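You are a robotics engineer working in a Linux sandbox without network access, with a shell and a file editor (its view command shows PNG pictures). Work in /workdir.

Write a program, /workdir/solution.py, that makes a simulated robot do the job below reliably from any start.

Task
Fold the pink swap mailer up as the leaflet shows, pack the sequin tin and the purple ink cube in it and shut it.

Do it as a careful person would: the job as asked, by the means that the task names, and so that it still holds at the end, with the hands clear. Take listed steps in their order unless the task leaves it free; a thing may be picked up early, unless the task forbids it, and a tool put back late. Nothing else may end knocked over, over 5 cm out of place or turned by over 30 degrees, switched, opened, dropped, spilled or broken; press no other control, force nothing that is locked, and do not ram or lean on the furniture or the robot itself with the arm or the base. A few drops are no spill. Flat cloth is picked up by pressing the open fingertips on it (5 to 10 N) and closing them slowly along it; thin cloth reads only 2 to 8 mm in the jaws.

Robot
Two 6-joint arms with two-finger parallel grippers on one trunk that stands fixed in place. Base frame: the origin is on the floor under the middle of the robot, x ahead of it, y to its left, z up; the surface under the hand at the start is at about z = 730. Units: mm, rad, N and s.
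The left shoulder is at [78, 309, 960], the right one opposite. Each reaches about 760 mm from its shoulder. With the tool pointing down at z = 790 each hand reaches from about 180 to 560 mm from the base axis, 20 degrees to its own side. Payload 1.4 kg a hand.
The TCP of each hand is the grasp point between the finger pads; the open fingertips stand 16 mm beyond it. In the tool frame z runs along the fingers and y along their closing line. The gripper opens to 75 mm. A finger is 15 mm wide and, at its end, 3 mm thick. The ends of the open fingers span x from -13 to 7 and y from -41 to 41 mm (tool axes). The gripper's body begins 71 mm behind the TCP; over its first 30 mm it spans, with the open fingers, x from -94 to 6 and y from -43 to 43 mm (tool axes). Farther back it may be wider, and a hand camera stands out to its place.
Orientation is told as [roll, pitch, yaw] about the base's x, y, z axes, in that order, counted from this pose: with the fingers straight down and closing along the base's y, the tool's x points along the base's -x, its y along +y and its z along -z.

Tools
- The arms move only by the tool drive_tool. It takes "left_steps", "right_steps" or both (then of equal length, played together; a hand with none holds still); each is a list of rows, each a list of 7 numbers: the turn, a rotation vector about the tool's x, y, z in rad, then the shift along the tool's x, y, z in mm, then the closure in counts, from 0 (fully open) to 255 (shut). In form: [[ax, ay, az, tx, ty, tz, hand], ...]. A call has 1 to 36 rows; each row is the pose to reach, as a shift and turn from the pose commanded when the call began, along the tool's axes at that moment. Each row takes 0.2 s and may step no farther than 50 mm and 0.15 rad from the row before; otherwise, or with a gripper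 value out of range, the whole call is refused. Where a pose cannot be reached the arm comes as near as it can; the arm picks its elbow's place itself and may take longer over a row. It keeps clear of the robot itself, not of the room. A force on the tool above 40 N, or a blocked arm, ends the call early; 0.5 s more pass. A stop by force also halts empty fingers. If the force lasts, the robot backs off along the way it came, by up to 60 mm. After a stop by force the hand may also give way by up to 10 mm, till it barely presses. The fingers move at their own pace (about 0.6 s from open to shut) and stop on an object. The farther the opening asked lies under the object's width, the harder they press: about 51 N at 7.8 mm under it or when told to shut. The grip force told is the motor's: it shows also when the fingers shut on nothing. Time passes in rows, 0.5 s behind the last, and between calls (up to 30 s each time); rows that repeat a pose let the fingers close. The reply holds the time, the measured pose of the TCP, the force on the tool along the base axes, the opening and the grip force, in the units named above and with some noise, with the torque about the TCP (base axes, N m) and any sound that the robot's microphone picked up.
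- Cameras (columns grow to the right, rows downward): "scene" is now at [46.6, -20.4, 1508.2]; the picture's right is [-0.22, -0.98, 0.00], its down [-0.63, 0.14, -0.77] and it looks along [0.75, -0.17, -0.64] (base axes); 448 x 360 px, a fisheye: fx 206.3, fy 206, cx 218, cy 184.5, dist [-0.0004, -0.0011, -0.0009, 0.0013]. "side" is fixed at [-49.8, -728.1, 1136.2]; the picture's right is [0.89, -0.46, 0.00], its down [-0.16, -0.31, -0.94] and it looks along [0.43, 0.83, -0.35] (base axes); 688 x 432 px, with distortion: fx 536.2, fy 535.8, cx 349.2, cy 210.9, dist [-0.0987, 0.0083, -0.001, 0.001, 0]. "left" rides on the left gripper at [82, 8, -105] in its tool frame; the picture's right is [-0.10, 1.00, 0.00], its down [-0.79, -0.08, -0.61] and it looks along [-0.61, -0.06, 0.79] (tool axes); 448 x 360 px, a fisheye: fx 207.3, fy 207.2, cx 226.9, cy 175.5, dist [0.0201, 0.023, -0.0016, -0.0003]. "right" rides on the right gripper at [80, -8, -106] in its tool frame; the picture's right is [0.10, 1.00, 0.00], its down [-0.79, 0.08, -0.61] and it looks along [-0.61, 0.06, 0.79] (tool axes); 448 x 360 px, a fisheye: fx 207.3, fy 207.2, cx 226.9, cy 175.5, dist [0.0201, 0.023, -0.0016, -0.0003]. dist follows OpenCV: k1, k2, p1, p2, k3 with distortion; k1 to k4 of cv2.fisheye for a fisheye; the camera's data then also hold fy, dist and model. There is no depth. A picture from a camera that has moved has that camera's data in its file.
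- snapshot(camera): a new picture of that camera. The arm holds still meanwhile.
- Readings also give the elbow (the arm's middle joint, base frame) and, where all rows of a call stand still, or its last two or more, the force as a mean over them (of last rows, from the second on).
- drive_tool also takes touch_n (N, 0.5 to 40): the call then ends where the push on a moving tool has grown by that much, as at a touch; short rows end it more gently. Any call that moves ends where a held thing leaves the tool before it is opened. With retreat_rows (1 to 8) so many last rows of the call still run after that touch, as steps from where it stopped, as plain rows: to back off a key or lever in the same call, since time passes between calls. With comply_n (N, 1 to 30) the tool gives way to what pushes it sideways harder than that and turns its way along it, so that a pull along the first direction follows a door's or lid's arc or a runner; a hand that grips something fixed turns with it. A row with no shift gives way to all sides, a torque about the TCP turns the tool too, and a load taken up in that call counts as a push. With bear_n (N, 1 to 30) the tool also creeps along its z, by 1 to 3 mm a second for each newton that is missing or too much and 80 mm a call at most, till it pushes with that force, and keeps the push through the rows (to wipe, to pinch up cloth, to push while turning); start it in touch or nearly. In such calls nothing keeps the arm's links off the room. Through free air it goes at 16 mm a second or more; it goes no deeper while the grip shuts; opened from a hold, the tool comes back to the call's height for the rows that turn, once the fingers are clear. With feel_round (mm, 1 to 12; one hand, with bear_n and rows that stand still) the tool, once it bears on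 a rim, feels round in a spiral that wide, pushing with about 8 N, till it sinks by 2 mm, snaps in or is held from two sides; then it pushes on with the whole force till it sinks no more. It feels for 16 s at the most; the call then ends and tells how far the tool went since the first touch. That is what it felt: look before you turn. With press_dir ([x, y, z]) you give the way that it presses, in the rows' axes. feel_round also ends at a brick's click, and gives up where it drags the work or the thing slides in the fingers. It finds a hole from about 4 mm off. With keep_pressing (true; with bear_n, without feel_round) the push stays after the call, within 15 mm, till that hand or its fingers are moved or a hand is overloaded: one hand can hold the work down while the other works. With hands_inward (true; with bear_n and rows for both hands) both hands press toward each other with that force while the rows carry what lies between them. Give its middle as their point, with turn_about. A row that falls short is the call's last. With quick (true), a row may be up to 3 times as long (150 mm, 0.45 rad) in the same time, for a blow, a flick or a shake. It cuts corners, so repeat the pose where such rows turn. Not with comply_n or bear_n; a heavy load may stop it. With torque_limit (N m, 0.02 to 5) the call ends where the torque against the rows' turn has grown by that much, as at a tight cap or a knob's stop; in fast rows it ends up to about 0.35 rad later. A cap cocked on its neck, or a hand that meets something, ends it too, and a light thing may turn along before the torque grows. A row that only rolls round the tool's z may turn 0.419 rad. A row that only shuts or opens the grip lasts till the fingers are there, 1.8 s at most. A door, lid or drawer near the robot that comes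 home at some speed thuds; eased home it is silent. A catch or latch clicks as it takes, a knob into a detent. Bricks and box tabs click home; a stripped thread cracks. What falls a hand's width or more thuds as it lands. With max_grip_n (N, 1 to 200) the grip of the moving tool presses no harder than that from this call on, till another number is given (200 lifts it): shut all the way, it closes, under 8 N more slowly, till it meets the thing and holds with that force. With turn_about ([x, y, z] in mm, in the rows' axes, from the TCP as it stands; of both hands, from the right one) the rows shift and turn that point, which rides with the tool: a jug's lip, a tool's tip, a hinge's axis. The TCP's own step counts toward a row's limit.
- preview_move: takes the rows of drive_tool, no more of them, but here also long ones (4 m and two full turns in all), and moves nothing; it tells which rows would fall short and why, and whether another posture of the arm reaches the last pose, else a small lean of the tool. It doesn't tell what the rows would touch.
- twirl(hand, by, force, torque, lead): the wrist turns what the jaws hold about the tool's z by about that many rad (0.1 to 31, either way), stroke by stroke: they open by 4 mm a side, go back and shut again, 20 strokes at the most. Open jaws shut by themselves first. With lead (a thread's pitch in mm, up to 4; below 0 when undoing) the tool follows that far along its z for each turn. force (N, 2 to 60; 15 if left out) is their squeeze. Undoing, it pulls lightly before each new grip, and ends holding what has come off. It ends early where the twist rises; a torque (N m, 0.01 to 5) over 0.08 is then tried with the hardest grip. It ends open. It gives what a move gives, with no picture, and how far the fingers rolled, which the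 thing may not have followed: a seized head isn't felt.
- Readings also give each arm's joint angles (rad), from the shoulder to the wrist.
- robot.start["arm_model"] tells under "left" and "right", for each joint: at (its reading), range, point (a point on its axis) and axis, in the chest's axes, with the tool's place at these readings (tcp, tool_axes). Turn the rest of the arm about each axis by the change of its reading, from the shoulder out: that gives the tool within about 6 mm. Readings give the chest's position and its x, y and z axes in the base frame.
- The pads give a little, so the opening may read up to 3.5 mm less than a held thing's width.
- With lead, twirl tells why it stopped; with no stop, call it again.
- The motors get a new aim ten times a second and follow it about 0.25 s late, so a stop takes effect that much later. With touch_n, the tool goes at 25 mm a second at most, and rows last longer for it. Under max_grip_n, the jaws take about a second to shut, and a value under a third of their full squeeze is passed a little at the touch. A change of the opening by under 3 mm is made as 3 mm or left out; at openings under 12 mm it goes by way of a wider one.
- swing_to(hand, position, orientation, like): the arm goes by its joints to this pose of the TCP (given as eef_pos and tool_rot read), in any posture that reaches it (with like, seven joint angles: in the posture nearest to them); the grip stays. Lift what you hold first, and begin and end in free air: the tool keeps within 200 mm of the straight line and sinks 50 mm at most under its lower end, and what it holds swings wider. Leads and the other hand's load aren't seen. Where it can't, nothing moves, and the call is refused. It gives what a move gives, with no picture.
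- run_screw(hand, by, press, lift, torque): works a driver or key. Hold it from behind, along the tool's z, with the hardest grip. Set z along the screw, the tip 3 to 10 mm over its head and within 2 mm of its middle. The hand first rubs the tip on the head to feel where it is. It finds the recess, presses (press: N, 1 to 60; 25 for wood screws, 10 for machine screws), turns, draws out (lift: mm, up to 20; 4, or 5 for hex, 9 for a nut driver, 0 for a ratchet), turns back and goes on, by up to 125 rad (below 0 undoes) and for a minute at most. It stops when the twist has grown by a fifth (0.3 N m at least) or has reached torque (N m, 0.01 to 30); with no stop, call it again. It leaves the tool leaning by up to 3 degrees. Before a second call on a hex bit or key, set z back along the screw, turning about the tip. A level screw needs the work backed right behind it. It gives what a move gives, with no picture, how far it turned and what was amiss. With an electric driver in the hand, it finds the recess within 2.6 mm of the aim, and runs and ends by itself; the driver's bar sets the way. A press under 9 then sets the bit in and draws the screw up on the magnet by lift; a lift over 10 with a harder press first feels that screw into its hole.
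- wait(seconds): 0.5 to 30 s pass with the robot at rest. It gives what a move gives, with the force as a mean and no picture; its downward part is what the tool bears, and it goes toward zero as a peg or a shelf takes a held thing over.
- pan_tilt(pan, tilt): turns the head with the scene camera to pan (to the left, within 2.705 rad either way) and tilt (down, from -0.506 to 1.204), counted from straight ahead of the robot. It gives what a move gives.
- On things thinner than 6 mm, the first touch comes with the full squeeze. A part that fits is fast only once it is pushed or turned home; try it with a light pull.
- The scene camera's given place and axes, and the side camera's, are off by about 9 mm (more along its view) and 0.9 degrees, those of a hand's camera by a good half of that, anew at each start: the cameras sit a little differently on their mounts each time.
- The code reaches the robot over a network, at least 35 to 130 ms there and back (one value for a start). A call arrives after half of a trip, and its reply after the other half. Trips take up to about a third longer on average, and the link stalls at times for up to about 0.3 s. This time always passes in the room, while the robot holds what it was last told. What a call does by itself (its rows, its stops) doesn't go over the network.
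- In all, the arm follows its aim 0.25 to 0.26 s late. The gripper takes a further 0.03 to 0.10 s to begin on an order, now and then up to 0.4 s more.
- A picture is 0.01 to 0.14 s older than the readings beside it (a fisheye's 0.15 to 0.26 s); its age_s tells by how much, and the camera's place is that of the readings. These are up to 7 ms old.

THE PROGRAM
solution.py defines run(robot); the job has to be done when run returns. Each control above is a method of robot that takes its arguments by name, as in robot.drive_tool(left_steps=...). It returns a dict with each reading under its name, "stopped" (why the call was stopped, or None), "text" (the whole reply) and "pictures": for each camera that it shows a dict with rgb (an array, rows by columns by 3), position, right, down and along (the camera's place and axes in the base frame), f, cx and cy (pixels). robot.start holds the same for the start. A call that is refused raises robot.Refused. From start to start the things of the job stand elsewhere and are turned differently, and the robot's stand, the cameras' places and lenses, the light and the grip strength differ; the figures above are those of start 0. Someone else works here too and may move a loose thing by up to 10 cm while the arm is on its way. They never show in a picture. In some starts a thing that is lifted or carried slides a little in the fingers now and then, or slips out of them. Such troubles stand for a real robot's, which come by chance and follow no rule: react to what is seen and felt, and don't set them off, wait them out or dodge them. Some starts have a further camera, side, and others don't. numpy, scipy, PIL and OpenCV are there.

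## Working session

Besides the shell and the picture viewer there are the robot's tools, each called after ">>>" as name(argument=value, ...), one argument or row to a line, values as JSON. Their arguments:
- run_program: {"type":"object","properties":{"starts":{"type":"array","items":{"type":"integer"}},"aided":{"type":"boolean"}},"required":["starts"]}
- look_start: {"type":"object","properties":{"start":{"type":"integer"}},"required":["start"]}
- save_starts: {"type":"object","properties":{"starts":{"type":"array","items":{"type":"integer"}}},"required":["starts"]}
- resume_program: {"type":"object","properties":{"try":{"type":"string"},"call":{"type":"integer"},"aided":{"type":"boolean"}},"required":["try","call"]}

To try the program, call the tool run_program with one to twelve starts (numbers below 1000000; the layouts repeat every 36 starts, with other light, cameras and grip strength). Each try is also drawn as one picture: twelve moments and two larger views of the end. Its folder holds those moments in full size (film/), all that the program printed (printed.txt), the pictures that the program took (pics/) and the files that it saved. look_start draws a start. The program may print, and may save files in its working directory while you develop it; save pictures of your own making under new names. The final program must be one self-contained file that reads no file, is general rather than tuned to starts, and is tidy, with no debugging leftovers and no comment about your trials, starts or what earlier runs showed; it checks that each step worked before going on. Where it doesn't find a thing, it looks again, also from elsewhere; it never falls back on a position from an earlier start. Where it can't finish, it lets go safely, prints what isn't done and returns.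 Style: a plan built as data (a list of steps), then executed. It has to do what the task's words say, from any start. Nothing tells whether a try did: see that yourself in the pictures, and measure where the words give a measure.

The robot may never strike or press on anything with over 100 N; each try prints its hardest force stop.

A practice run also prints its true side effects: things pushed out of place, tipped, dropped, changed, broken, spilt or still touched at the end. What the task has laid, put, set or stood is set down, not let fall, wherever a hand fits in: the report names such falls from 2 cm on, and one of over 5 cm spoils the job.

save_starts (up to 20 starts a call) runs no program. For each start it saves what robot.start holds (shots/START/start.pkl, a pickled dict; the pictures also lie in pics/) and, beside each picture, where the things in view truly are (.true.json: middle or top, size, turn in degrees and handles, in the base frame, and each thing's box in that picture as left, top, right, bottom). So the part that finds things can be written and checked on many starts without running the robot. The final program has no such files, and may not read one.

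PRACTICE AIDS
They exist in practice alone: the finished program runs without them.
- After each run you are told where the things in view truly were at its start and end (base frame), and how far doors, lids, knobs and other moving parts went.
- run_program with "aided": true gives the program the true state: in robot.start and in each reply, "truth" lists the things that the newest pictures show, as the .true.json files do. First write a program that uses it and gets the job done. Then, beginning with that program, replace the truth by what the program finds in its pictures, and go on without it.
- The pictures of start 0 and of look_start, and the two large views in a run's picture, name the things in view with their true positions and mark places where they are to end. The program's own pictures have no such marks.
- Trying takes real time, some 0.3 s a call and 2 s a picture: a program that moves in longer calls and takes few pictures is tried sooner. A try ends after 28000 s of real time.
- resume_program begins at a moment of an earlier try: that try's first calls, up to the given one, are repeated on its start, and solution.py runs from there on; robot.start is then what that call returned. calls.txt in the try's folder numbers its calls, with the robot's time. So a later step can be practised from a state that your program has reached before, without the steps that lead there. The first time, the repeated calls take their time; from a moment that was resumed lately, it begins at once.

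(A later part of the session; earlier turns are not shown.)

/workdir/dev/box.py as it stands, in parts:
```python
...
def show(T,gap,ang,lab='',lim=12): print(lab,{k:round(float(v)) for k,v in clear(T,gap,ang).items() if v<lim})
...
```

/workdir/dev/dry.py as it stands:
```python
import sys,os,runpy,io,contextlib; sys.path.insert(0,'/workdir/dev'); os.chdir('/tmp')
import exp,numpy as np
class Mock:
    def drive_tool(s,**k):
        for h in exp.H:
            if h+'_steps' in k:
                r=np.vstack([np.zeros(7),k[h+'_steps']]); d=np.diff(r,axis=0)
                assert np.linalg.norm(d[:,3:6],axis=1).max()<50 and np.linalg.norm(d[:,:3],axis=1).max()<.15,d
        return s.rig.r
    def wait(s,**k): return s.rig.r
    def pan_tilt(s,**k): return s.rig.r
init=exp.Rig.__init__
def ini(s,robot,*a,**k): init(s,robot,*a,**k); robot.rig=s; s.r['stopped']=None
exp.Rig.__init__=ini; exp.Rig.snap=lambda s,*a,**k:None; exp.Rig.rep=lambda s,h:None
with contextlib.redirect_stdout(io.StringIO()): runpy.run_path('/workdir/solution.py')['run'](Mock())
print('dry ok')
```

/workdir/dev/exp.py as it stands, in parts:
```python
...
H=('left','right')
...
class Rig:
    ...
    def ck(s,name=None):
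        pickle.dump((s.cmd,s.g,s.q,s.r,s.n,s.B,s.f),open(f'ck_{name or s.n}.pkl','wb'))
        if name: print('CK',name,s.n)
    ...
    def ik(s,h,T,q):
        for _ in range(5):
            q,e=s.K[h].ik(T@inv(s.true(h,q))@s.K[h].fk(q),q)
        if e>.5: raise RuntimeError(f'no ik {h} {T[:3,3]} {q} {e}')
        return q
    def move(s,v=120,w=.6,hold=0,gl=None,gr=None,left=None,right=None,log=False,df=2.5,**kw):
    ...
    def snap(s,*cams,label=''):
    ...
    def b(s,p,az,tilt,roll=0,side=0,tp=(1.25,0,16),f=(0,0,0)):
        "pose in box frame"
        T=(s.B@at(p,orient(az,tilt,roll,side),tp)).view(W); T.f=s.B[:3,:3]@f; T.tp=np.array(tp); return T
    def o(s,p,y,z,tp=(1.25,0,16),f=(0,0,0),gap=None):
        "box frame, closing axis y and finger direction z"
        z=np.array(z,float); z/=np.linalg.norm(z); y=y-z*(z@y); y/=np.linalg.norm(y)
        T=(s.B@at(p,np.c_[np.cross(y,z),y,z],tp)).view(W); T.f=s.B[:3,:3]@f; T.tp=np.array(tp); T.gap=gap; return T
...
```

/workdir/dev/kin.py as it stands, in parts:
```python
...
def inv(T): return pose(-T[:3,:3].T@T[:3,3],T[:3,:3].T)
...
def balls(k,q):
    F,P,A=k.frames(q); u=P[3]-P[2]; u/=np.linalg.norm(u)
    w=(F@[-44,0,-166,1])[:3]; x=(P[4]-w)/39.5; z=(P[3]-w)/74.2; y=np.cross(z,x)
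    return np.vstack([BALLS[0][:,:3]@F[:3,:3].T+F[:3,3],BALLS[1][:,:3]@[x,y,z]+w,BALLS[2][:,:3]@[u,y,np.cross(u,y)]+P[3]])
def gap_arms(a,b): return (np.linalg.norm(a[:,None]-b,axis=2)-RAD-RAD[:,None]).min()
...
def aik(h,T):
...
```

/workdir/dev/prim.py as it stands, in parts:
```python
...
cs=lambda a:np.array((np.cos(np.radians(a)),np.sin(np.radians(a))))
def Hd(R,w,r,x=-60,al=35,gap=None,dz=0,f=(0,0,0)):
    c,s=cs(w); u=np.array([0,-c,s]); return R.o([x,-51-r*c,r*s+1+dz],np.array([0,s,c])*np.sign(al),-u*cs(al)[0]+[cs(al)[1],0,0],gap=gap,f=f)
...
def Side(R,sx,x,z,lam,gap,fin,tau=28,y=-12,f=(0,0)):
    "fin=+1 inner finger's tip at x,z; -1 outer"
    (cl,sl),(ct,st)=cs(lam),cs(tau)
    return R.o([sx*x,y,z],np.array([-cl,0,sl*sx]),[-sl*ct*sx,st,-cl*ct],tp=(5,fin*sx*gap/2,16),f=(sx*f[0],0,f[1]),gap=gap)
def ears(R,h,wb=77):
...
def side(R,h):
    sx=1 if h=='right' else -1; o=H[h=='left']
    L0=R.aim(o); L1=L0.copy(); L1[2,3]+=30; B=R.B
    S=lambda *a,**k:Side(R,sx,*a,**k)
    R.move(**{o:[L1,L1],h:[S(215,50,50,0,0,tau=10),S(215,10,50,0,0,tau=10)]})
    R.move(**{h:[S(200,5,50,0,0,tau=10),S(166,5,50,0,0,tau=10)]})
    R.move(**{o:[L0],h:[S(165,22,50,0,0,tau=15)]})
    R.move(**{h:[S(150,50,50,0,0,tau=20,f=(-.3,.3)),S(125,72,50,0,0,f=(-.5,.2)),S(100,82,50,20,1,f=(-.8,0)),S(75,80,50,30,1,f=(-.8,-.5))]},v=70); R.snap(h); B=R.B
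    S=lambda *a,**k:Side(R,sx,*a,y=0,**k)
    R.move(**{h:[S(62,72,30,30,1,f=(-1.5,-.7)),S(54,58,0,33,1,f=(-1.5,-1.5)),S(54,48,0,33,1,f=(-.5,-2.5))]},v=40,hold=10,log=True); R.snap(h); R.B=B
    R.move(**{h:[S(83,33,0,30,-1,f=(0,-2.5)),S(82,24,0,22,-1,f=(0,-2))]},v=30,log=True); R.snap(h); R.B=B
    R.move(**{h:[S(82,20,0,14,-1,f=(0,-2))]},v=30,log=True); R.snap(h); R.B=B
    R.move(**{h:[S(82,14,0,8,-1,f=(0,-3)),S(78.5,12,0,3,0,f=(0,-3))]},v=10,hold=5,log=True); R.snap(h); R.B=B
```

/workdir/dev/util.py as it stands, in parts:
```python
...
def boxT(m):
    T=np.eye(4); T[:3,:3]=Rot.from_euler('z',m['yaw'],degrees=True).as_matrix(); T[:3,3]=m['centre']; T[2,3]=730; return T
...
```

>>> resume_program(
  try="049_start8",
  call=150,
  aided=true,
)

```text
start 8: the program ran to its end; ended at 268 s after 11 calls; force stops 0; side effects: swap box front is still touched; picture: runs/050_start8/film.png
truly, at the start (base frame, mm): pink swap mailer middle [347.0, 42.0, 731.0], turned -96.0 degrees; sequin tin middle [397.0, -184.0, 739.0], turned -117.0 degrees; pink swap mailer inside top [351.0, 42.0, 732.0], turned -96.0 degrees; purple ink cube middle [545.0, 195.0, 739.0], turned 31.0 degrees; pink swap mailer right inner wall middle [331.0, -114.0, 731.0], turned to -0.0 degrees (shut 90.0, open 0.0); pink swap mailer right wall top middle [334.0, -88.0, 731.0], turned to -0.0 degrees (shut 90.0, open 0.0); pink swap mailer right outer wall middle [336.0, -62.0, 731.0], turned to -0.0 degrees (shut 90.0, open 0.0); pink swap mailer left inner wall middle [363.0, 198.0, 731.0], turned to -0.0 degrees (shut 90.0, open 0.0); pink swap mailer left wall top middle [360.0, 173.0, 731.0], turned to -0.0 degrees (shut 90.0, open 0.0); pink swap mailer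 right front ear middle [264.0, -50.0, 731.0], turned to -0.0 degrees (shut 90.0, open 0.0); pink swap mailer left outer wall middle [357.0, 147.0, 731.0], turned to -0.0 degrees (shut 90.0, open 0.0); pink swap mailer left front ear middle [284.0, 149.0, 731.0], turned to -0.0 degrees (shut 90.0, open 0.0); pink swap mailer right back ear middle [410.0, -65.0, 731.0], turned to 0.0 degrees (shut 90.0, open 0.0); pink swap mailer left back ear middle [430.0, 134.0, 731.0], turned to 0.0 degrees (shut 90.0, open 0.0); pink swap mailer front wall middle [273.0, 50.0, 731.0], turned to 0.0 degrees (shut 90.0, open 0.0); pink swap mailer right lid wing middle [488.0, -63.0, 731.0], turned to 0.0 degrees (shut 90.0, open 0.0)
truly, at the end (base frame, mm): pink swap mailer middle [434.0, -1.0, 732.0], turned -90.0 degrees; sequin tin middle [561.0, -282.0, 739.0], turned -117.0 degrees; pink swap mailer inside top [438.0, -1.0, 733.0], turned -90.0 degrees; purple ink cube middle [499.0, 342.0, 739.0], turned 42.0 degrees; pink swap mailer left front ear middle [382.0, 100.0, 754.0], turned to 0.0 degrees (shut 90.0, open 0.0); pink swap mailer right inner wall middle [434.0, -87.0, 780.0], turned to 59.2 degrees (shut 90.0, open 0.0); pink swap mailer right wall top middle [434.0, -110.0, 772.0], turned to 55.5 degrees (shut 90.0, open 0.0); pink swap mailer right lid wing middle [490.0, -90.0, 831.0], turned to 0.2 degrees (shut 90.0, open 0.0); pink swap mailer front wall middle [382.0, -1.0, 755.0], turned to 88.3 degrees (shut 90.0, open 0.0); pink swap mailer right front ear middle [404.0, -81.0, 755.0], turned to 85.8 degrees (shut 90.0, open 0.0); pink swap mailer left outer wall middle [434.0, 104.0, 731.0], turned to 0.3 degrees (shut 90.0, open 0.0); pink swap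 mailer right outer wall middle [434.0, -96.0, 751.0], turned to 51.5 degrees (shut 90.0, open 0.0); pink swap mailer right back ear middle [465.0, -82.0, 756.0], turned to 83.1 degrees (shut 90.0, open 0.0); pink swap mailer left wall top middle [434.0, 131.0, 731.0], turned to 0.0 degrees (shut 90.0, open 0.0); pink swap mailer lid middle [490.0, 0.0, 829.0], turned to 4.5 degrees (shut 90.0, open 0.0); pink swap mailer left inner wall middle [434.0, 156.0, 731.0], turned to 0.0 degrees (shut 90.0, open 0.0)
truly, parts that move: pink swap mailer right inner wall turns from 90 (shut) to 0 (open) degrees: -0 at the start, -0.1 to 106.9 on the way, 59.2 at the end; pink swap mailer right wall top turns from 90 (shut) to 0 (open) degrees: -0 at the start, -0.2 to 98 on the way, 55.5 at the end; pink swap mailer right outer wall turns from 90 (shut) to 0 (open) degrees: -0 at the start, -0 to 90.4 on the way, 51.5 at the end; pink swap mailer left inner wall turns from 90 (shut) to 0 (open) degrees: -0 at the start, -0 to -0 on the way, 0 at the end; pink swap mailer left wall top turns from 90 (shut) to 0 (open) degrees: -0 at the start, -0 to -0 on the way, 0 at the end; pink swap mailer right front ear turns from 90 (shut) to 0 (open) degrees: -0 at the start, -0 to 89.8 on the way, 85.8 at the end; pink swap mailer left outer wall turns from 90 (shut) to 0 (open) degrees: -0 at the start, -0 to 0.3 on the way, 0.3 at the end; pink swap mailer left front ear turns from 90 (shut) to 0 (open) degrees: -0 at the start, -0 to -0 on the way, 0 at the end
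  r aim [82.  0.  5.] dev [-1.2  1.3  2.4] [ 0.1  0.1 -0.1] F [ 0.2 -0.2  1. ] gap 26.2
152  ([433.0, -1.0, 731.0], -90.0, 0) BW=85 FW=88 RBE=89 RFE=89 RIW=56 ROW=90 RWT=98
grip 0.6 26.2
  r aim [78.5 -0.   6. ] dev [-2.2  2.7  1.9] [0.6 0.2 0.2] F [-0.8  1.1 -0.3] gap 6.0
154  ([434.0, 1.0, 731.0], -90.0, 0) BW=84 FW=88 RBE=89 RFE=89 RIW=106 ROW=89 RWT=73
grip 20.3 6.0
156  ([434.0, 1.0, 731.0], -90.0, 0) BW=84 FW=88 RBE=89 RFE=89 RIW=106 ROW=89 RWT=73
grip 6.4 6.2
158  ([434.0, 1.0, 731.0], -90.0, 0) BW=84 FW=88 RBE=89 RFE=89 RIW=106 ROW=89 RWT=73
grip 6.5 6.2
161  ([434.0, -1.0, 732.0], -90.0, 0) FW=88 L=4 RBE=83 RFE=85 RIW=59 ROW=51 RWT=55
```

```bash
cd /workdir && cat > solution.py <<'E'
import sys; sys.path.insert(0,'/workdir/dev')
from prim import *
def run(robot):
    R=Rig(robot,8,('050_start8',156)); h='right'
    S=lambda *a,**k:Side(R,1,*a,y=0,**k); B=R.B
    def see(): R.snap(h); R.B=B; print('grip',R.r['right_grip_force'],R.r['right_finger_gap'])
    for f in (6,12,18):
        R.move(right=[S(78.5,5,0,3,0,f=(0,-f))],hold=5,log=True); see()
    R.move(right=[S(78.5,5,0,3,0)]); see()
    R.move(right=[S(78.5,8,0,50,0),S(78.5,80,0,50,0)],v=60,max_grip_n=200); R.snap('right','left')
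E
python3 dev/dry.py
```

```text
dry ok
```

>>> resume_program(
  try="050_start8",
  call=156,
  aided=true,
)

```text
start 8: the program ran to its end; ended at 275 s after 11 calls; force stops 0; side effects: swap box front is still touched; swap box flap is still touched; picture: runs/051_start8/film.png
truly, at the start (base frame, mm): pink swap mailer middle [347.0, 42.0, 731.0], turned -96.0 degrees; sequin tin middle [397.0, -184.0, 739.0], turned -117.0 degrees; pink swap mailer inside top [351.0, 42.0, 732.0], turned -96.0 degrees; purple ink cube middle [545.0, 195.0, 739.0], turned 31.0 degrees; pink swap mailer right inner wall middle [331.0, -114.0, 731.0], turned to -0.0 degrees (shut 90.0, open 0.0); pink swap mailer right wall top middle [334.0, -88.0, 731.0], turned to -0.0 degrees (shut 90.0, open 0.0); pink swap mailer right outer wall middle [336.0, -62.0, 731.0], turned to -0.0 degrees (shut 90.0, open 0.0); pink swap mailer left inner wall middle [363.0, 198.0, 731.0], turned to -0.0 degrees (shut 90.0, open 0.0); pink swap mailer left wall top middle [360.0, 173.0, 731.0], turned to -0.0 degrees (shut 90.0, open 0.0); pink swap mailer right front ear middle [264.0, -50.0, 731.0], turned to -0.0 degrees (shut 90.0, open 0.0); pink swap mailer left outer wall middle [357.0, 147.0, 731.0], turned to -0.0 degrees (shut 90.0, open 0.0); pink swap mailer left front ear middle [284.0, 149.0, 731.0], turned to -0.0 degrees (shut 90.0, open 0.0); pink swap mailer right back ear middle [410.0, -65.0, 731.0], turned to 0.0 degrees (shut 90.0, open 0.0); pink swap mailer left back ear middle [430.0, 134.0, 731.0], turned to 0.0 degrees (shut 90.0, open 0.0); pink swap mailer front wall middle [273.0, 50.0, 731.0], turned to 0.0 degrees (shut 90.0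, open 0.0); pink swap mailer right lid wing middle [488.0, -63.0, 731.0], turned to 0.0 degrees (shut 90.0, open 0.0)
truly, at the end (base frame, mm): pink swap mailer middle [434.0, 0.0, 731.0], turned -90.0 degrees; sequin tin middle [561.0, -282.0, 739.0], turned -117.0 degrees; pink swap mailer inside top [438.0, 0.0, 732.0], turned -90.0 degrees; purple ink cube middle [499.0, 342.0, 739.0], turned 42.0 degrees; pink swap mailer left front ear middle [382.0, 100.0, 754.0], turned to 0.0 degrees (shut 90.0, open 0.0); pink swap mailer right wall top middle [434.0, -79.0, 779.0], turned to 87.3 degrees (shut 90.0, open 0.0); pink swap mailer right lid wing middle [487.0, -90.0, 831.0], turned to 0.2 degrees (shut 90.0, open 0.0); pink swap mailer right inner wall middle [434.0, -76.0, 756.0], turned to 91.8 degrees (shut 90.0, open 0.0); pink swap mailer right outer wall middle [434.0, -81.0, 755.0], turned to 89.4 degrees (shut 90.0, open 0.0); pink swap mailer front wall middle [382.0, 0.0, 755.0], turned to 88.6 degrees (shut 90.0, open 0.0); pink swap mailer left outer wall middle [434.0, 105.0, 731.0], turned to 0.3 degrees (shut 90.0, open 0.0); pink swap mailer right front ear middle [404.0, -79.0, 754.0], turned to 89.4 degrees (shut 90.0, open 0.0); pink swap mailer right back ear middle [464.0, -79.0, 754.0], turned to 89.4 degrees (shut 90.0, open 0.0); pink swap mailer left wall top middle [434.0, 131.0, 731.0], turned to 0.0 degrees (shut 90.0, open 0.0); pink swap mailer lid middle [487.0, 0.0, 829.0], turned to 2.7 degrees (shut 90.0, open 0.0); pink swap mailer left inner wall middle [434.0, 157.0, 732.0], turned to 0.0 degrees (shut 90.0, open 0.0)
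truly, parts that move: pink swap mailer right inner wall turns from 90 (shut) to 0 (open) degrees: -0 at the start, -0 to 106.9 on the way, 91.8 at the end; pink swap mailer right wall top turns from 90 (shut) to 0 (open) degrees: -0 at the start, -0 to 98 on the way, 87.3 at the end; pink swap mailer right outer wall turns from 90 (shut) to 0 (open) degrees: -0 at the start, -0 to 90.4 on the way, 89.4 at the end; pink swap mailer left inner wall turns from 90 (shut) to 0 (open) degrees: -0 at the start, -0 to -0 on the way, 0 at the end; pink swap mailer left wall top turns from 90 (shut) to 0 (open) degrees: -0 at the start, -0 to -0 on the way, 0 at the end; pink swap mailer right front ear turns from 90 (shut) to 0 (open) degrees: -0 at the start, -0 to 89.8 on the way, 89.4 at the end; pink swap mailer left outer wall turns from 90 (shut) to 0 (open) degrees: -0 at the start, -0 to 0.3 on the way, 0.3 at the end; pink swap mailer left front ear turns from 90 (shut) to 0 (open) degrees: -0 at the start, -0 to -0 on the way, 0 at the end
  r aim [78.5  0.   5. ] dev [-1.1  0.9  1.6] [0.4 0.2 0.3] F [-0.9  0.6  4.6] gap 6.2
158  ([434.0, 1.0, 731.0], -90.0, 0) BW=84 FW=88 LBE=-13 RFE=89 RIW=101 ROW=89 RWT=79
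grip 6.8 6.2
SOUND {'heard': 'click'}
  r aim [78.5  0.   5. ] dev [ 0.2 -0.9 -3.1] [-0.3  0.1  0.3] F [-1.4  1.2  7.8] gap 6.2
160  ([434.0, 1.0, 731.0], -90.0, 0) BW=85 FW=88 LBE=-13 RFE=89 RIW=92 ROW=89 RWT=88
grip 7.3 6.2
  r aim [78.5  0.   5. ] dev [ 0.5 -3.9 -6.7] [-0.8 -0.1  0.2] F [-1.2  1.3 13.4] gap 6.2
162  ([434.0, 1.0, 731.0], -90.0, 0) BW=86 FW=88 LBE=-13 RFE=89 RIW=92 ROW=89 RWT=88
grip 6.2 6.2
164  ([433.0, 0.0, 731.0], -90.0, 0) BW=86 FW=88 LBE=-13 RFE=89 RIW=92 ROW=89 RWT=88
grip 6.7 6.2
167  ([434.0, 0.0, 731.0], -90.0, 0) FW=88 L=2 LBE=-13 RBE=89 RFE=89 RIW=91 ROW=89 RWT=87
```

```bash
cd /workdir
python3 - <<'E'
s=open('/workdir/dev/prim.py').read()
i=s.index("    R.move(**{h:[S(83,33,0,30")
s=s[:i]+'''    R.move(**{h:[S(83,33,0,30,-1,f=(0,-2.5)),S(82,22,0,26,-1,f=(0,-1.5)),S(82,7,0,26,-1,f=(0,-1))]},v=30,hold=20,log=True); R.snap(h); R.B=B
    R.move(**{h:[S(82,7,0,15,-1),S(78.5,7,0,3,0)]},v=30,hold=3,log=True); R.snap(h); R.B=B
    R.move(**{h:[S(78.5,7,0,3,0)]*4+[S(78.5,5,0,3,0,f=(0,-14))]},hold=5,max_grip_n=6,log=True); R.snap(h); R.B=B
    R.move(**{h:[S(78.5,5,0,3,0)]})
'''
open('/workdir/dev/prim.py','w').write(s)
E
cat > solution.py <<'E'
import sys; sys.path.insert(0,'/workdir/dev')
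from prim import *
def run(robot):
    R=Rig(robot,8,('051_start8',164))
    R.move(right=[Side(R,1,78.5,5,0,3,0,y=0)],max_grip_n=200,hold=4)
    R.move(left=[Hd(R,88,24,gap=25),Hd(R,88,75,x=-90,gap=25)]); R.snap('left')
    ears(R,'left',86); R.ck('ears'); side(R,'left'); R.ck('side')
    R.move(left=[Side(R,-1,78.5,8,0,30,0,y=0),Side(R,-1,78.5,70,0,30,0,y=-35)],v=60,max_grip_n=200); R.snap('right','left','side')
E
python3 dev/dry.py
```

```text
dry ok
```

>>> resume_program(
  try="051_start8",
  call=164,
  aided=true,
)

```text
start 8: the program ran to its end; ended at 328 s after 30 calls; force stops 0; side effects: swap box is still touched; swap box right side is still touched; swap box right inner is still touched; swap box lid is still touched; picture: runs/052_start8/film.png
truly, at the start (base frame, mm): pink swap mailer middle [347.0, 42.0, 731.0], turned -96.0 degrees; sequin tin middle [397.0, -184.0, 739.0], turned -117.0 degrees; pink swap mailer inside top [351.0, 42.0, 732.0], turned -96.0 degrees; purple ink cube middle [545.0, 195.0, 739.0], turned 31.0 degrees; pink swap mailer right inner wall middle [331.0, -114.0, 731.0], turned to -0.0 degrees (shut 90.0, open 0.0); pink swap mailer right wall top middle [334.0, -88.0, 731.0], turned to -0.0 degrees (shut 90.0, open 0.0); pink swap mailer right outer wall middle [336.0, -62.0, 731.0], turned to -0.0 degrees (shut 90.0, open 0.0); pink swap mailer left inner wall middle [363.0, 198.0, 731.0], turned to -0.0 degrees (shut 90.0, open 0.0); pink swap mailer left wall top middle [360.0, 173.0, 731.0], turned to -0.0 degrees (shut 90.0, open 0.0); pink swap mailer right front ear middle [264.0, -50.0, 731.0], turned to -0.0 degrees (shut 90.0, open 0.0); pink swap mailer left outer wall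 middle [357.0, 147.0, 731.0], turned to -0.0 degrees (shut 90.0, open 0.0); pink swap mailer left front ear middle [284.0, 149.0, 731.0], turned to -0.0 degrees (shut 90.0, open 0.0); pink swap mailer right back ear middle [410.0, -65.0, 731.0], turned to 0.0 degrees (shut 90.0, open 0.0); pink swap mailer left back ear middle [430.0, 134.0, 731.0], turned to 0.0 degrees (shut 90.0, open 0.0); pink swap mailer front wall middle [273.0, 50.0, 731.0], turned to 0.0 degrees (shut 90.0, open 0.0); pink swap mailer right lid wing middle [488.0, -63.0, 731.0], turned to 0.0 degrees (shut 90.0, open 0.0)
truly, at the end (base frame, mm): pink swap mailer middle [434.0, -6.0, 734.0], turned -91.0 degrees; sequin tin middle [561.0, -282.0, 739.0], turned -117.0 degrees; pink swap mailer inside top [438.0, -6.0, 735.0], turned -91.0 degrees; purple ink cube middle [499.0, 342.0, 739.0], turned 42.0 degrees; pink swap mailer right outer wall middle [433.0, -86.0, 760.0], turned to 89.5 degrees (shut 90.0, open 0.0); pink swap mailer right inner wall middle [433.0, -82.0, 761.0], turned to 92.9 degrees (shut 90.0, open 0.0); pink swap mailer right front ear middle [403.0, -84.0, 759.0], turned to 89.4 degrees (shut 90.0, open 0.0); pink swap mailer right wall top middle [433.0, -84.0, 784.0], turned to 87.7 degrees (shut 90.0, open 0.0); pink swap mailer left wall top middle [435.0, 74.0, 780.0], turned to 89.1 degrees (shut 90.0, open 0.0); pink swap mailer left front ear middle [405.0, 74.0, 755.0], turned to 89.4 degrees (shut 90.0, open 0.0); pink swap mailer left inner wall middle [435.0, 71.0, 757.0], turned to 90.0 degrees (shut 90.0, open 0.0); pink swap mailer left outer wall middle [435.0, 76.0, 756.0], turned to 89.4 degrees (shut 90.0, open 0.0); pink swap mailer left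 back ear middle [465.0, 73.0, 756.0], turned to 89.4 degrees (shut 90.0, open 0.0); pink swap mailer front wall middle [382.0, -5.0, 758.0], turned to 88.7 degrees (shut 90.0, open 0.0); pink swap mailer left lid wing middle [490.0, 86.0, 832.0], turned to 0.0 degrees (shut 90.0, open 0.0); pink swap mailer back wall middle [486.0, -6.0, 758.0], turned to 87.3 degrees (shut 90.0, open 0.0)
truly, parts that move: pink swap mailer right inner wall turns from 90 (shut) to 0 (open) degrees: -0 at the start, -0 to 106.9 on the way, 92.9 at the end; pink swap mailer right wall top turns from 90 (shut) to 0 (open) degrees: -0 at the start, -0 to 88.2 on the way, 87.7 at the end; pink swap mailer right outer wall turns from 90 (shut) to 0 (open) degrees: -0 at the start, -0 to 89.8 on the way, 89.5 at the end; pink swap mailer left inner wall turns from 90 (shut) to 0 (open) degrees: -0 at the start, -0 to 107.5 on the way, 90 at the end; pink swap mailer left wall top turns from 90 (shut) to 0 (open) degrees: -0 at the start, -0 to 100.4 on the way, 89.1 at the end; pink swap mailer right front ear turns from 90 (shut) to 0 (open) degrees: -0 at the start, -0 to 89.5 on the way, 89.4 at the end; pink swap mailer left outer wall turns from 90 (shut) to 0 (open) degrees: -0 at the start, -0 to 90.5 on the way, 89.4 at the end; pink swap mailer left front ear turns from 90 (shut) to 0 (open) degrees: -0 at the start, -0 to 152.2 on the way, 89.4 at the end
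167  ([433.0, 0.0, 731.0], -90.0, 0) BW=86 FW=88 RBE=89 RFE=89 RIW=92 ROW=89 RWT=88
  l aim [-50.7  29.1  19.6] dev [ 0.   3.1 -0. ] [ 0.4 -0.3  0. ] F [-0.1  0.6 -0.1] gap 0.0
170  ([433.0, 0.0, 731.0], -90.0, 0) BW=86 FW=88 LBE=147 RBE=89 RFE=89 RIW=92 ROW=89 RWT=88
172  ([433.0, 0.0, 731.0], -90.0, 0) BW=86 FW=88 L=2 RFE=89 RIW=92 ROW=89 RWT=88
  l aim [-52.  -27.1  18.9] dev [ 0.1 -3.8  0.6] [-0.8  0.1  0.2] F [-0.2  0.2  0.1] gap 0.0
176  ([433.0, 0.0, 731.0], -90.0, 0) BW=86 FW=88 LBE=81 LFE=83 RFE=89 RIW=92 ROW=89 RWT=88
CK ears 176
181  ([434.0, -1.0, 737.0], -90.0, 0) FW=88 LBE=90 LFE=90 LIW=5 LOW=90 LWT=7 RBE=89 RFE=89 RIW=92 ROW=89 RWT=88
  l aim [-54.   0.  48.] dev [ 3.1 -1.8 -0.2] [-0.5 -0.7 -0.4] F [ 0.4 -0.3  1.7] gap 33.0
183  ([436.0, -10.0, 734.0], -92.0, 2) FW=88 LBE=89 LFE=89 LIW=9 LOW=89 LWT=92 RBE=89 RFE=89 RIW=92 ROW=89 RWT=87
  l aim [-82.   0.   7.] dev [4.3 3.5 4.9] [ 0.5 -1.3  0.1] F [0.  0.5 1.3] gap 26.0
185  ([434.0, -7.0, 734.0], -91.0, 2) BW=86 FW=88 LBE=89 LFE=89 LIW=53 LOW=88 LWT=100 RBE=89 RFE=89 RIW=92 ROW=89 RWT=87
  l aim [-78.5   0.    7. ] dev [6.3 4.2 4.8] [ 1.3 -1.1 -0.1] F [0.9 0.8 1.6] gap 6.0
187  ([434.0, -8.0, 734.0], -91.0, 2) FW=88 LBE=89 LFE=89 LIW=107 LOW=90 LWT=72 RBE=89 RFE=89 RIW=92 ROW=89 RWT=87
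SOUND {'heard': 'click'}
  l aim [-78.5   0.    5. ] dev [ 3.9  0.8 -3.9] [ 0.3 -1.  -0.3] F [ 0.8 -0.3  9.6] gap 6.2
189  ([434.0, -8.0, 734.0], -91.0, 2) BW=87 FW=88 LBE=89 LFE=89 LIW=90 LOW=90 LWT=90 RBE=89 RFE=89 RIW=92 ROW=89 RWT=87
CK side 190
194  ([434.0, -6.0, 734.0], -91.0, 1) BW=87 FW=88 LBE=89 LFE=89 LIW=90 LOW=89 LWT=89 RBE=89 RFE=89 RIW=92 ROW=89 RWT=87
```

View /workdir/dev/sheet.jpg

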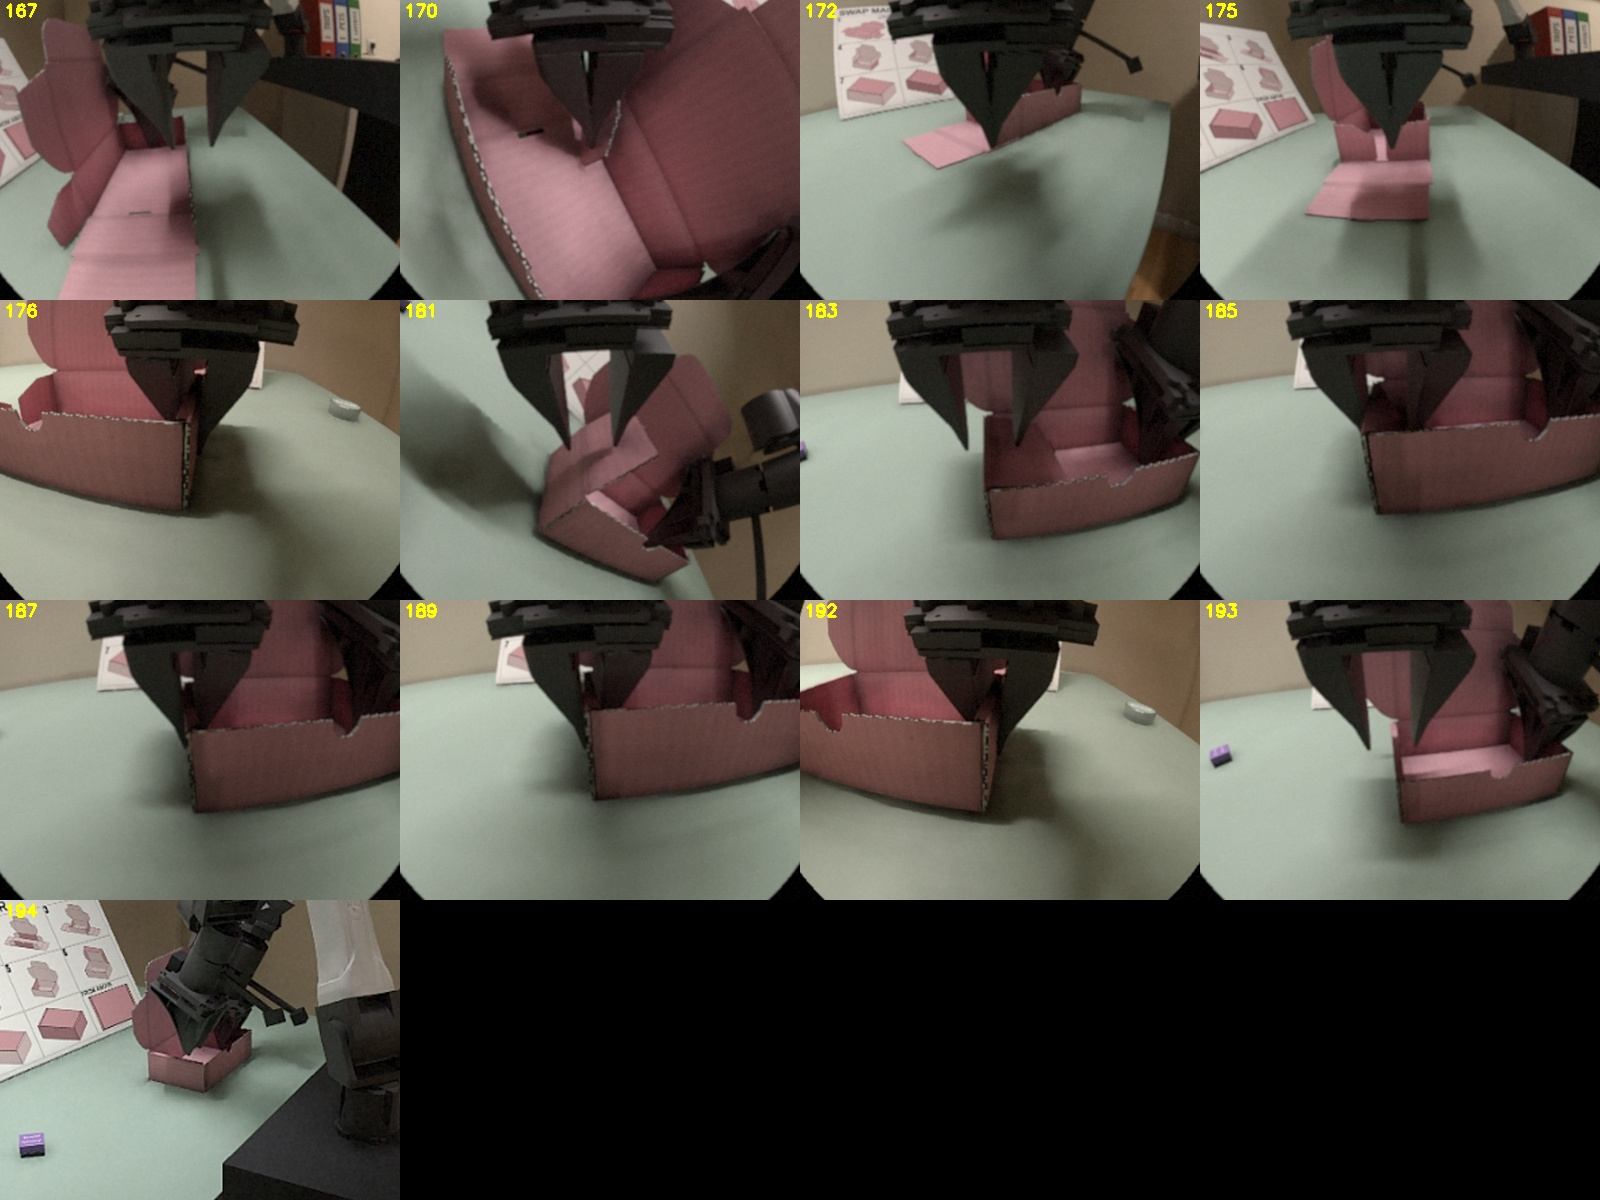

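```bash
cd /workdir
cat >> dev/prim.py <<'E'
def LidP(a,x,l,n=0,wb=87):
    return np.r_[x,np.array([51,.75])+48*cs(wb)+l*cs(a)+n*cs(a+90)]
def LidG(R,sx,a,l,gap,x=45,al=35,f=(0,0,0)):
    return R.o(LidP(a,sx*x,l),np.r_[0,cs(a+90)]*sx,np.r_[-sx*cs(al)[1],-cs(a)*cs(al)[0]],gap=gap,f=f)
def Wing(R,sx,a,e,off=4,k=1,d=31,l=70):
    c,s=cs(e); az=np.interp(e,[0,90,160],[165,140,120]); lean=np.interp(e,[0,90,160],[30,35,55])
    return R.b(LidP(a,sx*(72.3+d*c+off*s),l,d*s-off*c),az if sx>0 else 180-az,lean,f=np.r_[-sx*s,c*cs(a+90)]*k*(20+.75*e)*.59/d)
E
cat > /tmp/t1.py <<'E'
import sys; sys.path.insert(0,'/workdir/dev')
from prim import *
import box
R=Rig(None,8,('052_start8',194)); R.B=boxT(dict(yaw=-90,centre=[415,0,0]))
ang=dict(front=88,back=87,lid=3)
for s in 'LR':
    for k in ('front ear','back ear','outer','top','inner'): ang[s+k]=90
Bi=inv(R.B)
def chk(h,T,lab,gap=0,other=None,**k):
    q,m=aik(h,np.asarray(T)); g=0
    if other is not None: g=gap_arms(balls(R.K[h],R.ik(h,T,R.q[h])),balls(R.K['left'],R.ik('left',other,R.q['left'])))
    box.show(Bi@np.asarray(T),gap,{**ang,**k},f'{lab} m={m:.2f} g={g:.0f} q={q.round(2)}',lim=14)
L=LidG(R,-1,90,85,0); chk('left',L,'hold')
for e in (0,30,60,90,120,140,160): chk('right',Wing(R,1,90,e),f'e{e}',other=L,Rwing=e)
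E
python3 /tmp/t1.py
```

```text
hold m=0.72 g=0 q=[-0.43  0.67  1.37  0.82  2.12  1.06] {'lid': 0, 'tuck': 0, 'Lwing': 8}
e0 m=0.86 g=83 q=[ 0.35  0.57  1.57  0.68  1.15 -0.89] {'Rwing': 0}
e30 m=1.02 g=81 q=[ 0.37  0.47  1.74  0.51  1.19 -0.71] {'Rwing': 0}
e60 m=1.16 g=73 q=[ 0.42  0.4   1.87  0.37  1.26 -0.52] {'Rwing': 0}
e90 m=1.11 g=60 q=[ 0.48  0.37  1.94  0.26  1.35 -0.33] {'Rwing': 0}
e120 m=0.94 g=57 q=[ 0.52  0.31  2.11 -0.03  1.43 -0.15] {'Rwing': 0}
e140 m=0.86 g=54 q=[ 0.56  0.31  2.19 -0.22  1.52 -0.04] {'Rwing': 0}
e160 m=0.80 g=52 q=[ 0.59  0.33  2.25 -0.41  1.63  0.04] {'lid': 11, 'tuck': 13, 'Rwing': 1}
```

```bash
cd /workdir && cat >> dev/prim.py <<'E'
def wing(R,h,top=150):
    sx=1 if h=='right' else -1; o=H[h=='left']; B=R.B
    R.move(**{o:[LidG(R,-sx,90,175,40,x=100),LidG(R,-sx,90,160,40,x=80),LidG(R,-sx,90,85,40)],h:[R.b([sx*160,0,140],90+sx*60,30),R.b([sx*150,75,125],90+sx*75,30),Wing(R,sx,90,0,off=22,k=0)],'g'+h[0]:255})
    R.move(**{o:[LidG(R,-sx,90,85,0)]},hold=3); R.snap(*H); R.B=B
    P=[Wing(R,sx,90,e) for e in (0,30,60,90,120,top)]
    R.move(**{h:P,o:[LidG(R,-sx,90,85,0,f=-.6*inv(B)[:3,:3]@p.f-[0,0,2]) for p in P]},v=60,hold=25,log=True); R.snap(h); R.B=B
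    R.move(**{h:[Wing(R,sx,90,e,k=0,off=7) for e in (120,90,60)]+[R.b([sx*150,0,140],90+sx*60,30)],o:[LidG(R,-sx,90,85,0)]*4})
    R.move(**{o:[LidG(R,-sx,90,85,30),LidG(R,-sx,90,160,30,x=90)]}); R.snap(*H)
E
cat > solution.py <<'E'
import sys; sys.path.insert(0,'/workdir/dev')
from prim import *
def run(robot):
    R=Rig(robot,8,('052_start8',194)); R.B=boxT(dict(yaw=-90,centre=[420,0,0]))
    R.move(right=[Side(R,1,78.5,5,0,3,0,y=0,f=(0,-3)),Side(R,1,78.5,5,0,3,0,y=0)],left=[R.b([-130,-30,150],60,25)]*2)
    R.move(right=[Side(R,1,78.5,8,0,30,0,y=0),Side(R,1,78.5,70,0,30,0,y=-35)],v=60); R.snap(*H)
    wing(R,'right'); wing(R,'left'); R.ck('wings')
    def TG(a,t,gap,r=14,f=(0,0,0)): return R.o(LidP(a,0,99.5)+np.r_[0,r*cs(a+t)],np.r_[0,-cs(a+t+90)],np.r_[-.2,-cs(a+t)],gap=gap,f=f)
    R.move(left=[R.b([-170,-20,130],20,40)]); B=R.B
    R.move(right=[TG(90,0,40,60),TG(90,0,40)]); R.move(right=[TG(90,0,0)],hold=3)
    R.move(right=[TG(90-t/6,t,0,f=(0,-.5,-2)) for t in (20,45,70,90)],hold=10,log=True); R.snap(*H); R.B=B
    R.move(right=[TG(85,70,0),TG(88,55,0),TG(88,55,30),TG(88,55,30,70)]); R.snap(*H); R.ck('tuck')
E
python3 dev/dry.py
```

```text
Traceback (most recent call last):
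  File "/workdir/dev/dry.py", line 15, in <module>
    with contextlib.redirect_stdout(io.StringIO()): runpy.run_path('/workdir/solution.py')['run'](Mock())
                                                    ~~~~~~~~~~~~~~~~~~~~~~~~~~~~~~~~~~~~~~~~~~~~~^^^^^^^^
  File "/workdir/solution.py", line 10, in run
    R.move(right=[TG(90,0,40,60),TG(90,0,40)]); R.move(right=[TG(90,0,0)],hold=3)
    ~~~~~~^^^^^^^^^^^^^^^^^^^^^^^^^^^^^^^^^^^^
  File "/workdir/dev/exp.py", line 50, in move
    s.q[h]=s.ik(h,lerp(P[i],P[i+1],k/n),s.q[h])
           ~~~~^^^^^^^^^^^^^^^^^^^^^^^^^^^^^^^^
  File "/workdir/dev/exp.py", line 36, in ik
    if e>.5: raise RuntimeError(f'no ik {h} {T[:3,3]} {q} {e}')
             ^^^^^^^^^^^^^^^^^^^^^^^^^^^^^^^^^^^^^^^^^^^^^^^^^^
RuntimeError: no ik right [473.51 -70.35 952.84] [ 0.39  0.66  1.07  1.35  1.01 -2.06] 14.885872922198525
```

```bash
cd /workdir && sed -i 's/np.r_\[0,-cs(a+t+90)\],np.r_\[-.2,/np.r_[0,cs(a+t+90)],np.r_[-.45,/' solution.py && python3 dev/dry.py 2>&1 | tail -3
```

```text
dry ok
```

>>> resume_program(
  try="052_start8",
  call=194,
  aided=true,
)

```text
start 8: the program ran to its end; ended at 382 s after 35 calls; force stops 0; side effects: none; picture: runs/053_start8/film.png
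truly, at the start (base frame, mm): pink swap mailer middle [347.0, 42.0, 731.0], turned -96.0 degrees; sequin tin middle [397.0, -184.0, 739.0], turned -117.0 degrees; pink swap mailer inside top [351.0, 42.0, 732.0], turned -96.0 degrees; purple ink cube middle [545.0, 195.0, 739.0], turned 31.0 degrees; pink swap mailer right inner wall middle [331.0, -114.0, 731.0], turned to -0.0 degrees (shut 90.0, open 0.0); pink swap mailer right wall top middle [334.0, -88.0, 731.0], turned to -0.0 degrees (shut 90.0, open 0.0); pink swap mailer right outer wall middle [336.0, -62.0, 731.0], turned to -0.0 degrees (shut 90.0, open 0.0); pink swap mailer left inner wall middle [363.0, 198.0, 731.0], turned to -0.0 degrees (shut 90.0, open 0.0); pink swap mailer left wall top middle [360.0, 173.0, 731.0], turned to -0.0 degrees (shut 90.0, open 0.0); pink swap mailer right front ear middle [264.0, -50.0, 731.0], turned to -0.0 degrees (shut 90.0, open 0.0); pink swap mailer left outer wall middle [357.0, 147.0, 731.0], turned to -0.0 degrees (shut 90.0, open 0.0); pink swap mailer left front ear middle [284.0, 149.0, 731.0], turned to -0.0 degrees (shut 90.0, open 0.0); pink swap mailer right back ear middle [410.0, -65.0, 731.0], turned to 0.0 degrees (shut 90.0, open 0.0); pink swap mailer left back ear middle [430.0, 134.0, 731.0], turned to 0.0 degrees (shut 90.0, open 0.0); pink swap mailer front wall middle [273.0, 50.0, 731.0], turned to 0.0 degrees (shut 90.0, open 0.0); pink swap mailer right lid wing middle [488.0, -63.0, 731.0], turned to 0.0 degrees (shut 90.0, open 0.0)
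truly, at the end (base frame, mm): pink swap mailer middle [461.0, 1.0, 731.0], turned -89.0 degrees; sequin tin middle [561.0, -282.0, 739.0], turned -117.0 degrees; pink swap mailer inside top [465.0, 2.0, 732.0], turned -89.0 degrees; purple ink cube middle [499.0, 342.0, 739.0], turned 42.0 degrees; pink swap mailer tuck flap middle [478.0, 2.0, 890.0], turned to 42.0 degrees (shut 90.0, open 0.0); pink swap mailer lid middle [503.0, 2.0, 828.0], turned to 10.5 degrees (shut 90.0, open 0.0); pink swap mailer right lid wing middle [487.0, -69.0, 827.0], turned to 94.9 degrees (shut 90.0, open 0.0); pink swap mailer left lid wing middle [485.0, 73.0, 827.0], turned to 95.0 degrees (shut 90.0, open 0.0); pink swap mailer left wall top middle [460.0, 80.0, 779.0], turned to 89.1 degrees (shut 90.0, open 0.0); pink swap mailer left outer wall middle [460.0, 83.0, 755.0], turned to 89.4 degrees (shut 90.0, open 0.0); pink swap mailer left inner wall middle [460.0, 77.0, 756.0], turned to 90.0 degrees (shut 90.0, open 0.0); pink swap mailer right wall top middle [462.0, -77.0, 779.0], turned to 87.0 degrees (shut 90.0, open 0.0); pink swap mailer front wall middle [409.0, 1.0, 755.0], turned to 89.4 degrees (shut 90.0, open 0.0); pink swap mailer right front ear middle [432.0, -77.0, 754.0], turned to 89.4 degrees (shut 90.0, open 0.0); pink swap mailer right inner wall middle [462.0, -74.0, 756.0], turned to 92.2 degrees (shut 90.0, open 0.0); pink swap mailer right outer wall middle [462.0, -80.0, 755.0], turned to 89.4 degrees (shut 90.0, open 0.0)
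truly, parts that move: pink swap mailer right inner wall turns from 90 (shut) to 0 (open) degrees: -0 at the start, -0 to 92.9 on the way, 92.2 at the end; pink swap mailer right wall top turns from 90 (shut) to 0 (open) degrees: -0 at the start, -0 to 88.2 on the way, 87 at the end; pink swap mailer right outer wall turns from 90 (shut) to 0 (open) degrees: -0 at the start, -0 to 89.8 on the way, 89.4 at the end; pink swap mailer left inner wall turns from 90 (shut) to 0 (open) degrees: -0 at the start, -0 to 107.5 on the way, 90 at the end; pink swap mailer left wall top turns from 90 (shut) to 0 (open) degrees: -0 at the start, -0 to 100.4 on the way, 89.1 at the end; pink swap mailer right front ear turns from 90 (shut) to 0 (open) degrees: -0 at the start, -0 to 89.5 on the way, 89.4 at the end; pink swap mailer left outer wall turns from 90 (shut) to 0 (open) degrees: -0 at the start, -0 to 90.5 on the way, 89.4 at the end; pink swap mailer left front ear turns from 90 (shut) to 0 (open) degrees: -0 at the start, -0 to 152.2 on the way, 89.4 at the end
198  ([425.0, -1.0, 731.0], -89.0, 0) BW=89 FW=89 L=4 LFE=89 LOW=89 LWT=89 RFE=89 RIW=92 ROW=89 RWT=87 TF=-1
202  ([426.0, 0.0, 734.0], -89.0, 3) BW=89 FW=89 L=4 LIW=90 LOW=89 LWT=89 RFE=89 RIW=92 ROW=89 RWT=87
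  l aim [-45.   53.5 133.7] dev [-1.6  0.9  2.4] [ 0.2 -0.1 -0.1] F [0.3 1.8 1.8] gap 1.5
  r aim [ 47.5  34.5 118.7] dev [-4.3  7.1  7.6] [2.  1.  0.1] F [ 0.5 -1.   0.2] gap 0.0
205  ([425.0, -1.0, 738.0], -89.0, 7) BW=89 L=9 LBE=89 LIW=90 LWT=89 RFE=89 RIW=92 RLW=162 ROW=89 RWT=87
209  ([427.0, -1.0, 731.0], -89.0, 0) BW=89 FW=89 L=7 LBE=89 LIW=90 LOW=89 LWT=89 RFE=89 RIW=92 RLW=94 ROW=89 RWT=87
213  ([427.0, -1.0, 736.0], -89.0, 5) BW=89 FW=89 L=6 LIW=90 LOW=89 LWT=89 RIW=92 RLW=94 ROW=89 RWT=87
  l aim [-47.5  34.6 118.7] dev [ 4.3  8.4 12.3] [ 2.3 -1.5 -0.3] F [-0.3 -1.6  0.2] gap 0.0
  r aim [ 45.   53.5 133.7] dev [-1.1 -0.4  2.5] [-0.1  0.4 -0.1] F [0.6 0.5 1.7] gap 1.5
216  ([427.0, 0.0, 735.0], -90.0, 5) BW=89 L=6 LFE=89 LIW=90 LLW=162 LOW=89 LWT=89 RBE=89 RIW=92 RLW=94 RWT=86
220  ([428.0, -1.0, 731.0], -89.0, 0) BW=89 FW=89 L=7 LIW=90 LLW=95 LOW=89 LWT=89 RIW=92 RLW=94 ROW=89 RWT=86
CK wings 220
  r aim [  0.   65.7 148.4] dev [-0.9 -1.2 -4.2] [-0.9 -0.1  0.3] F [-0.1 -0.1  1.4] gap 1.0
226  ([433.0, -1.0, 754.0], -90.0, 27) BW=89 FW=89 L=22 LIW=90 LLW=95 LOW=89 LWT=89 RFE=89 RIW=92 RLW=94 ROW=89 RWT=86 TF=79
229  ([461.0, 1.0, 731.0], -89.0, 0) BW=89 FW=89 L=10 LIW=90 LLW=95 LOW=89 LWT=89 RFE=89 RIW=92 RLW=94 ROW=89 RWT=87 TF=42
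CK tuck 229
```

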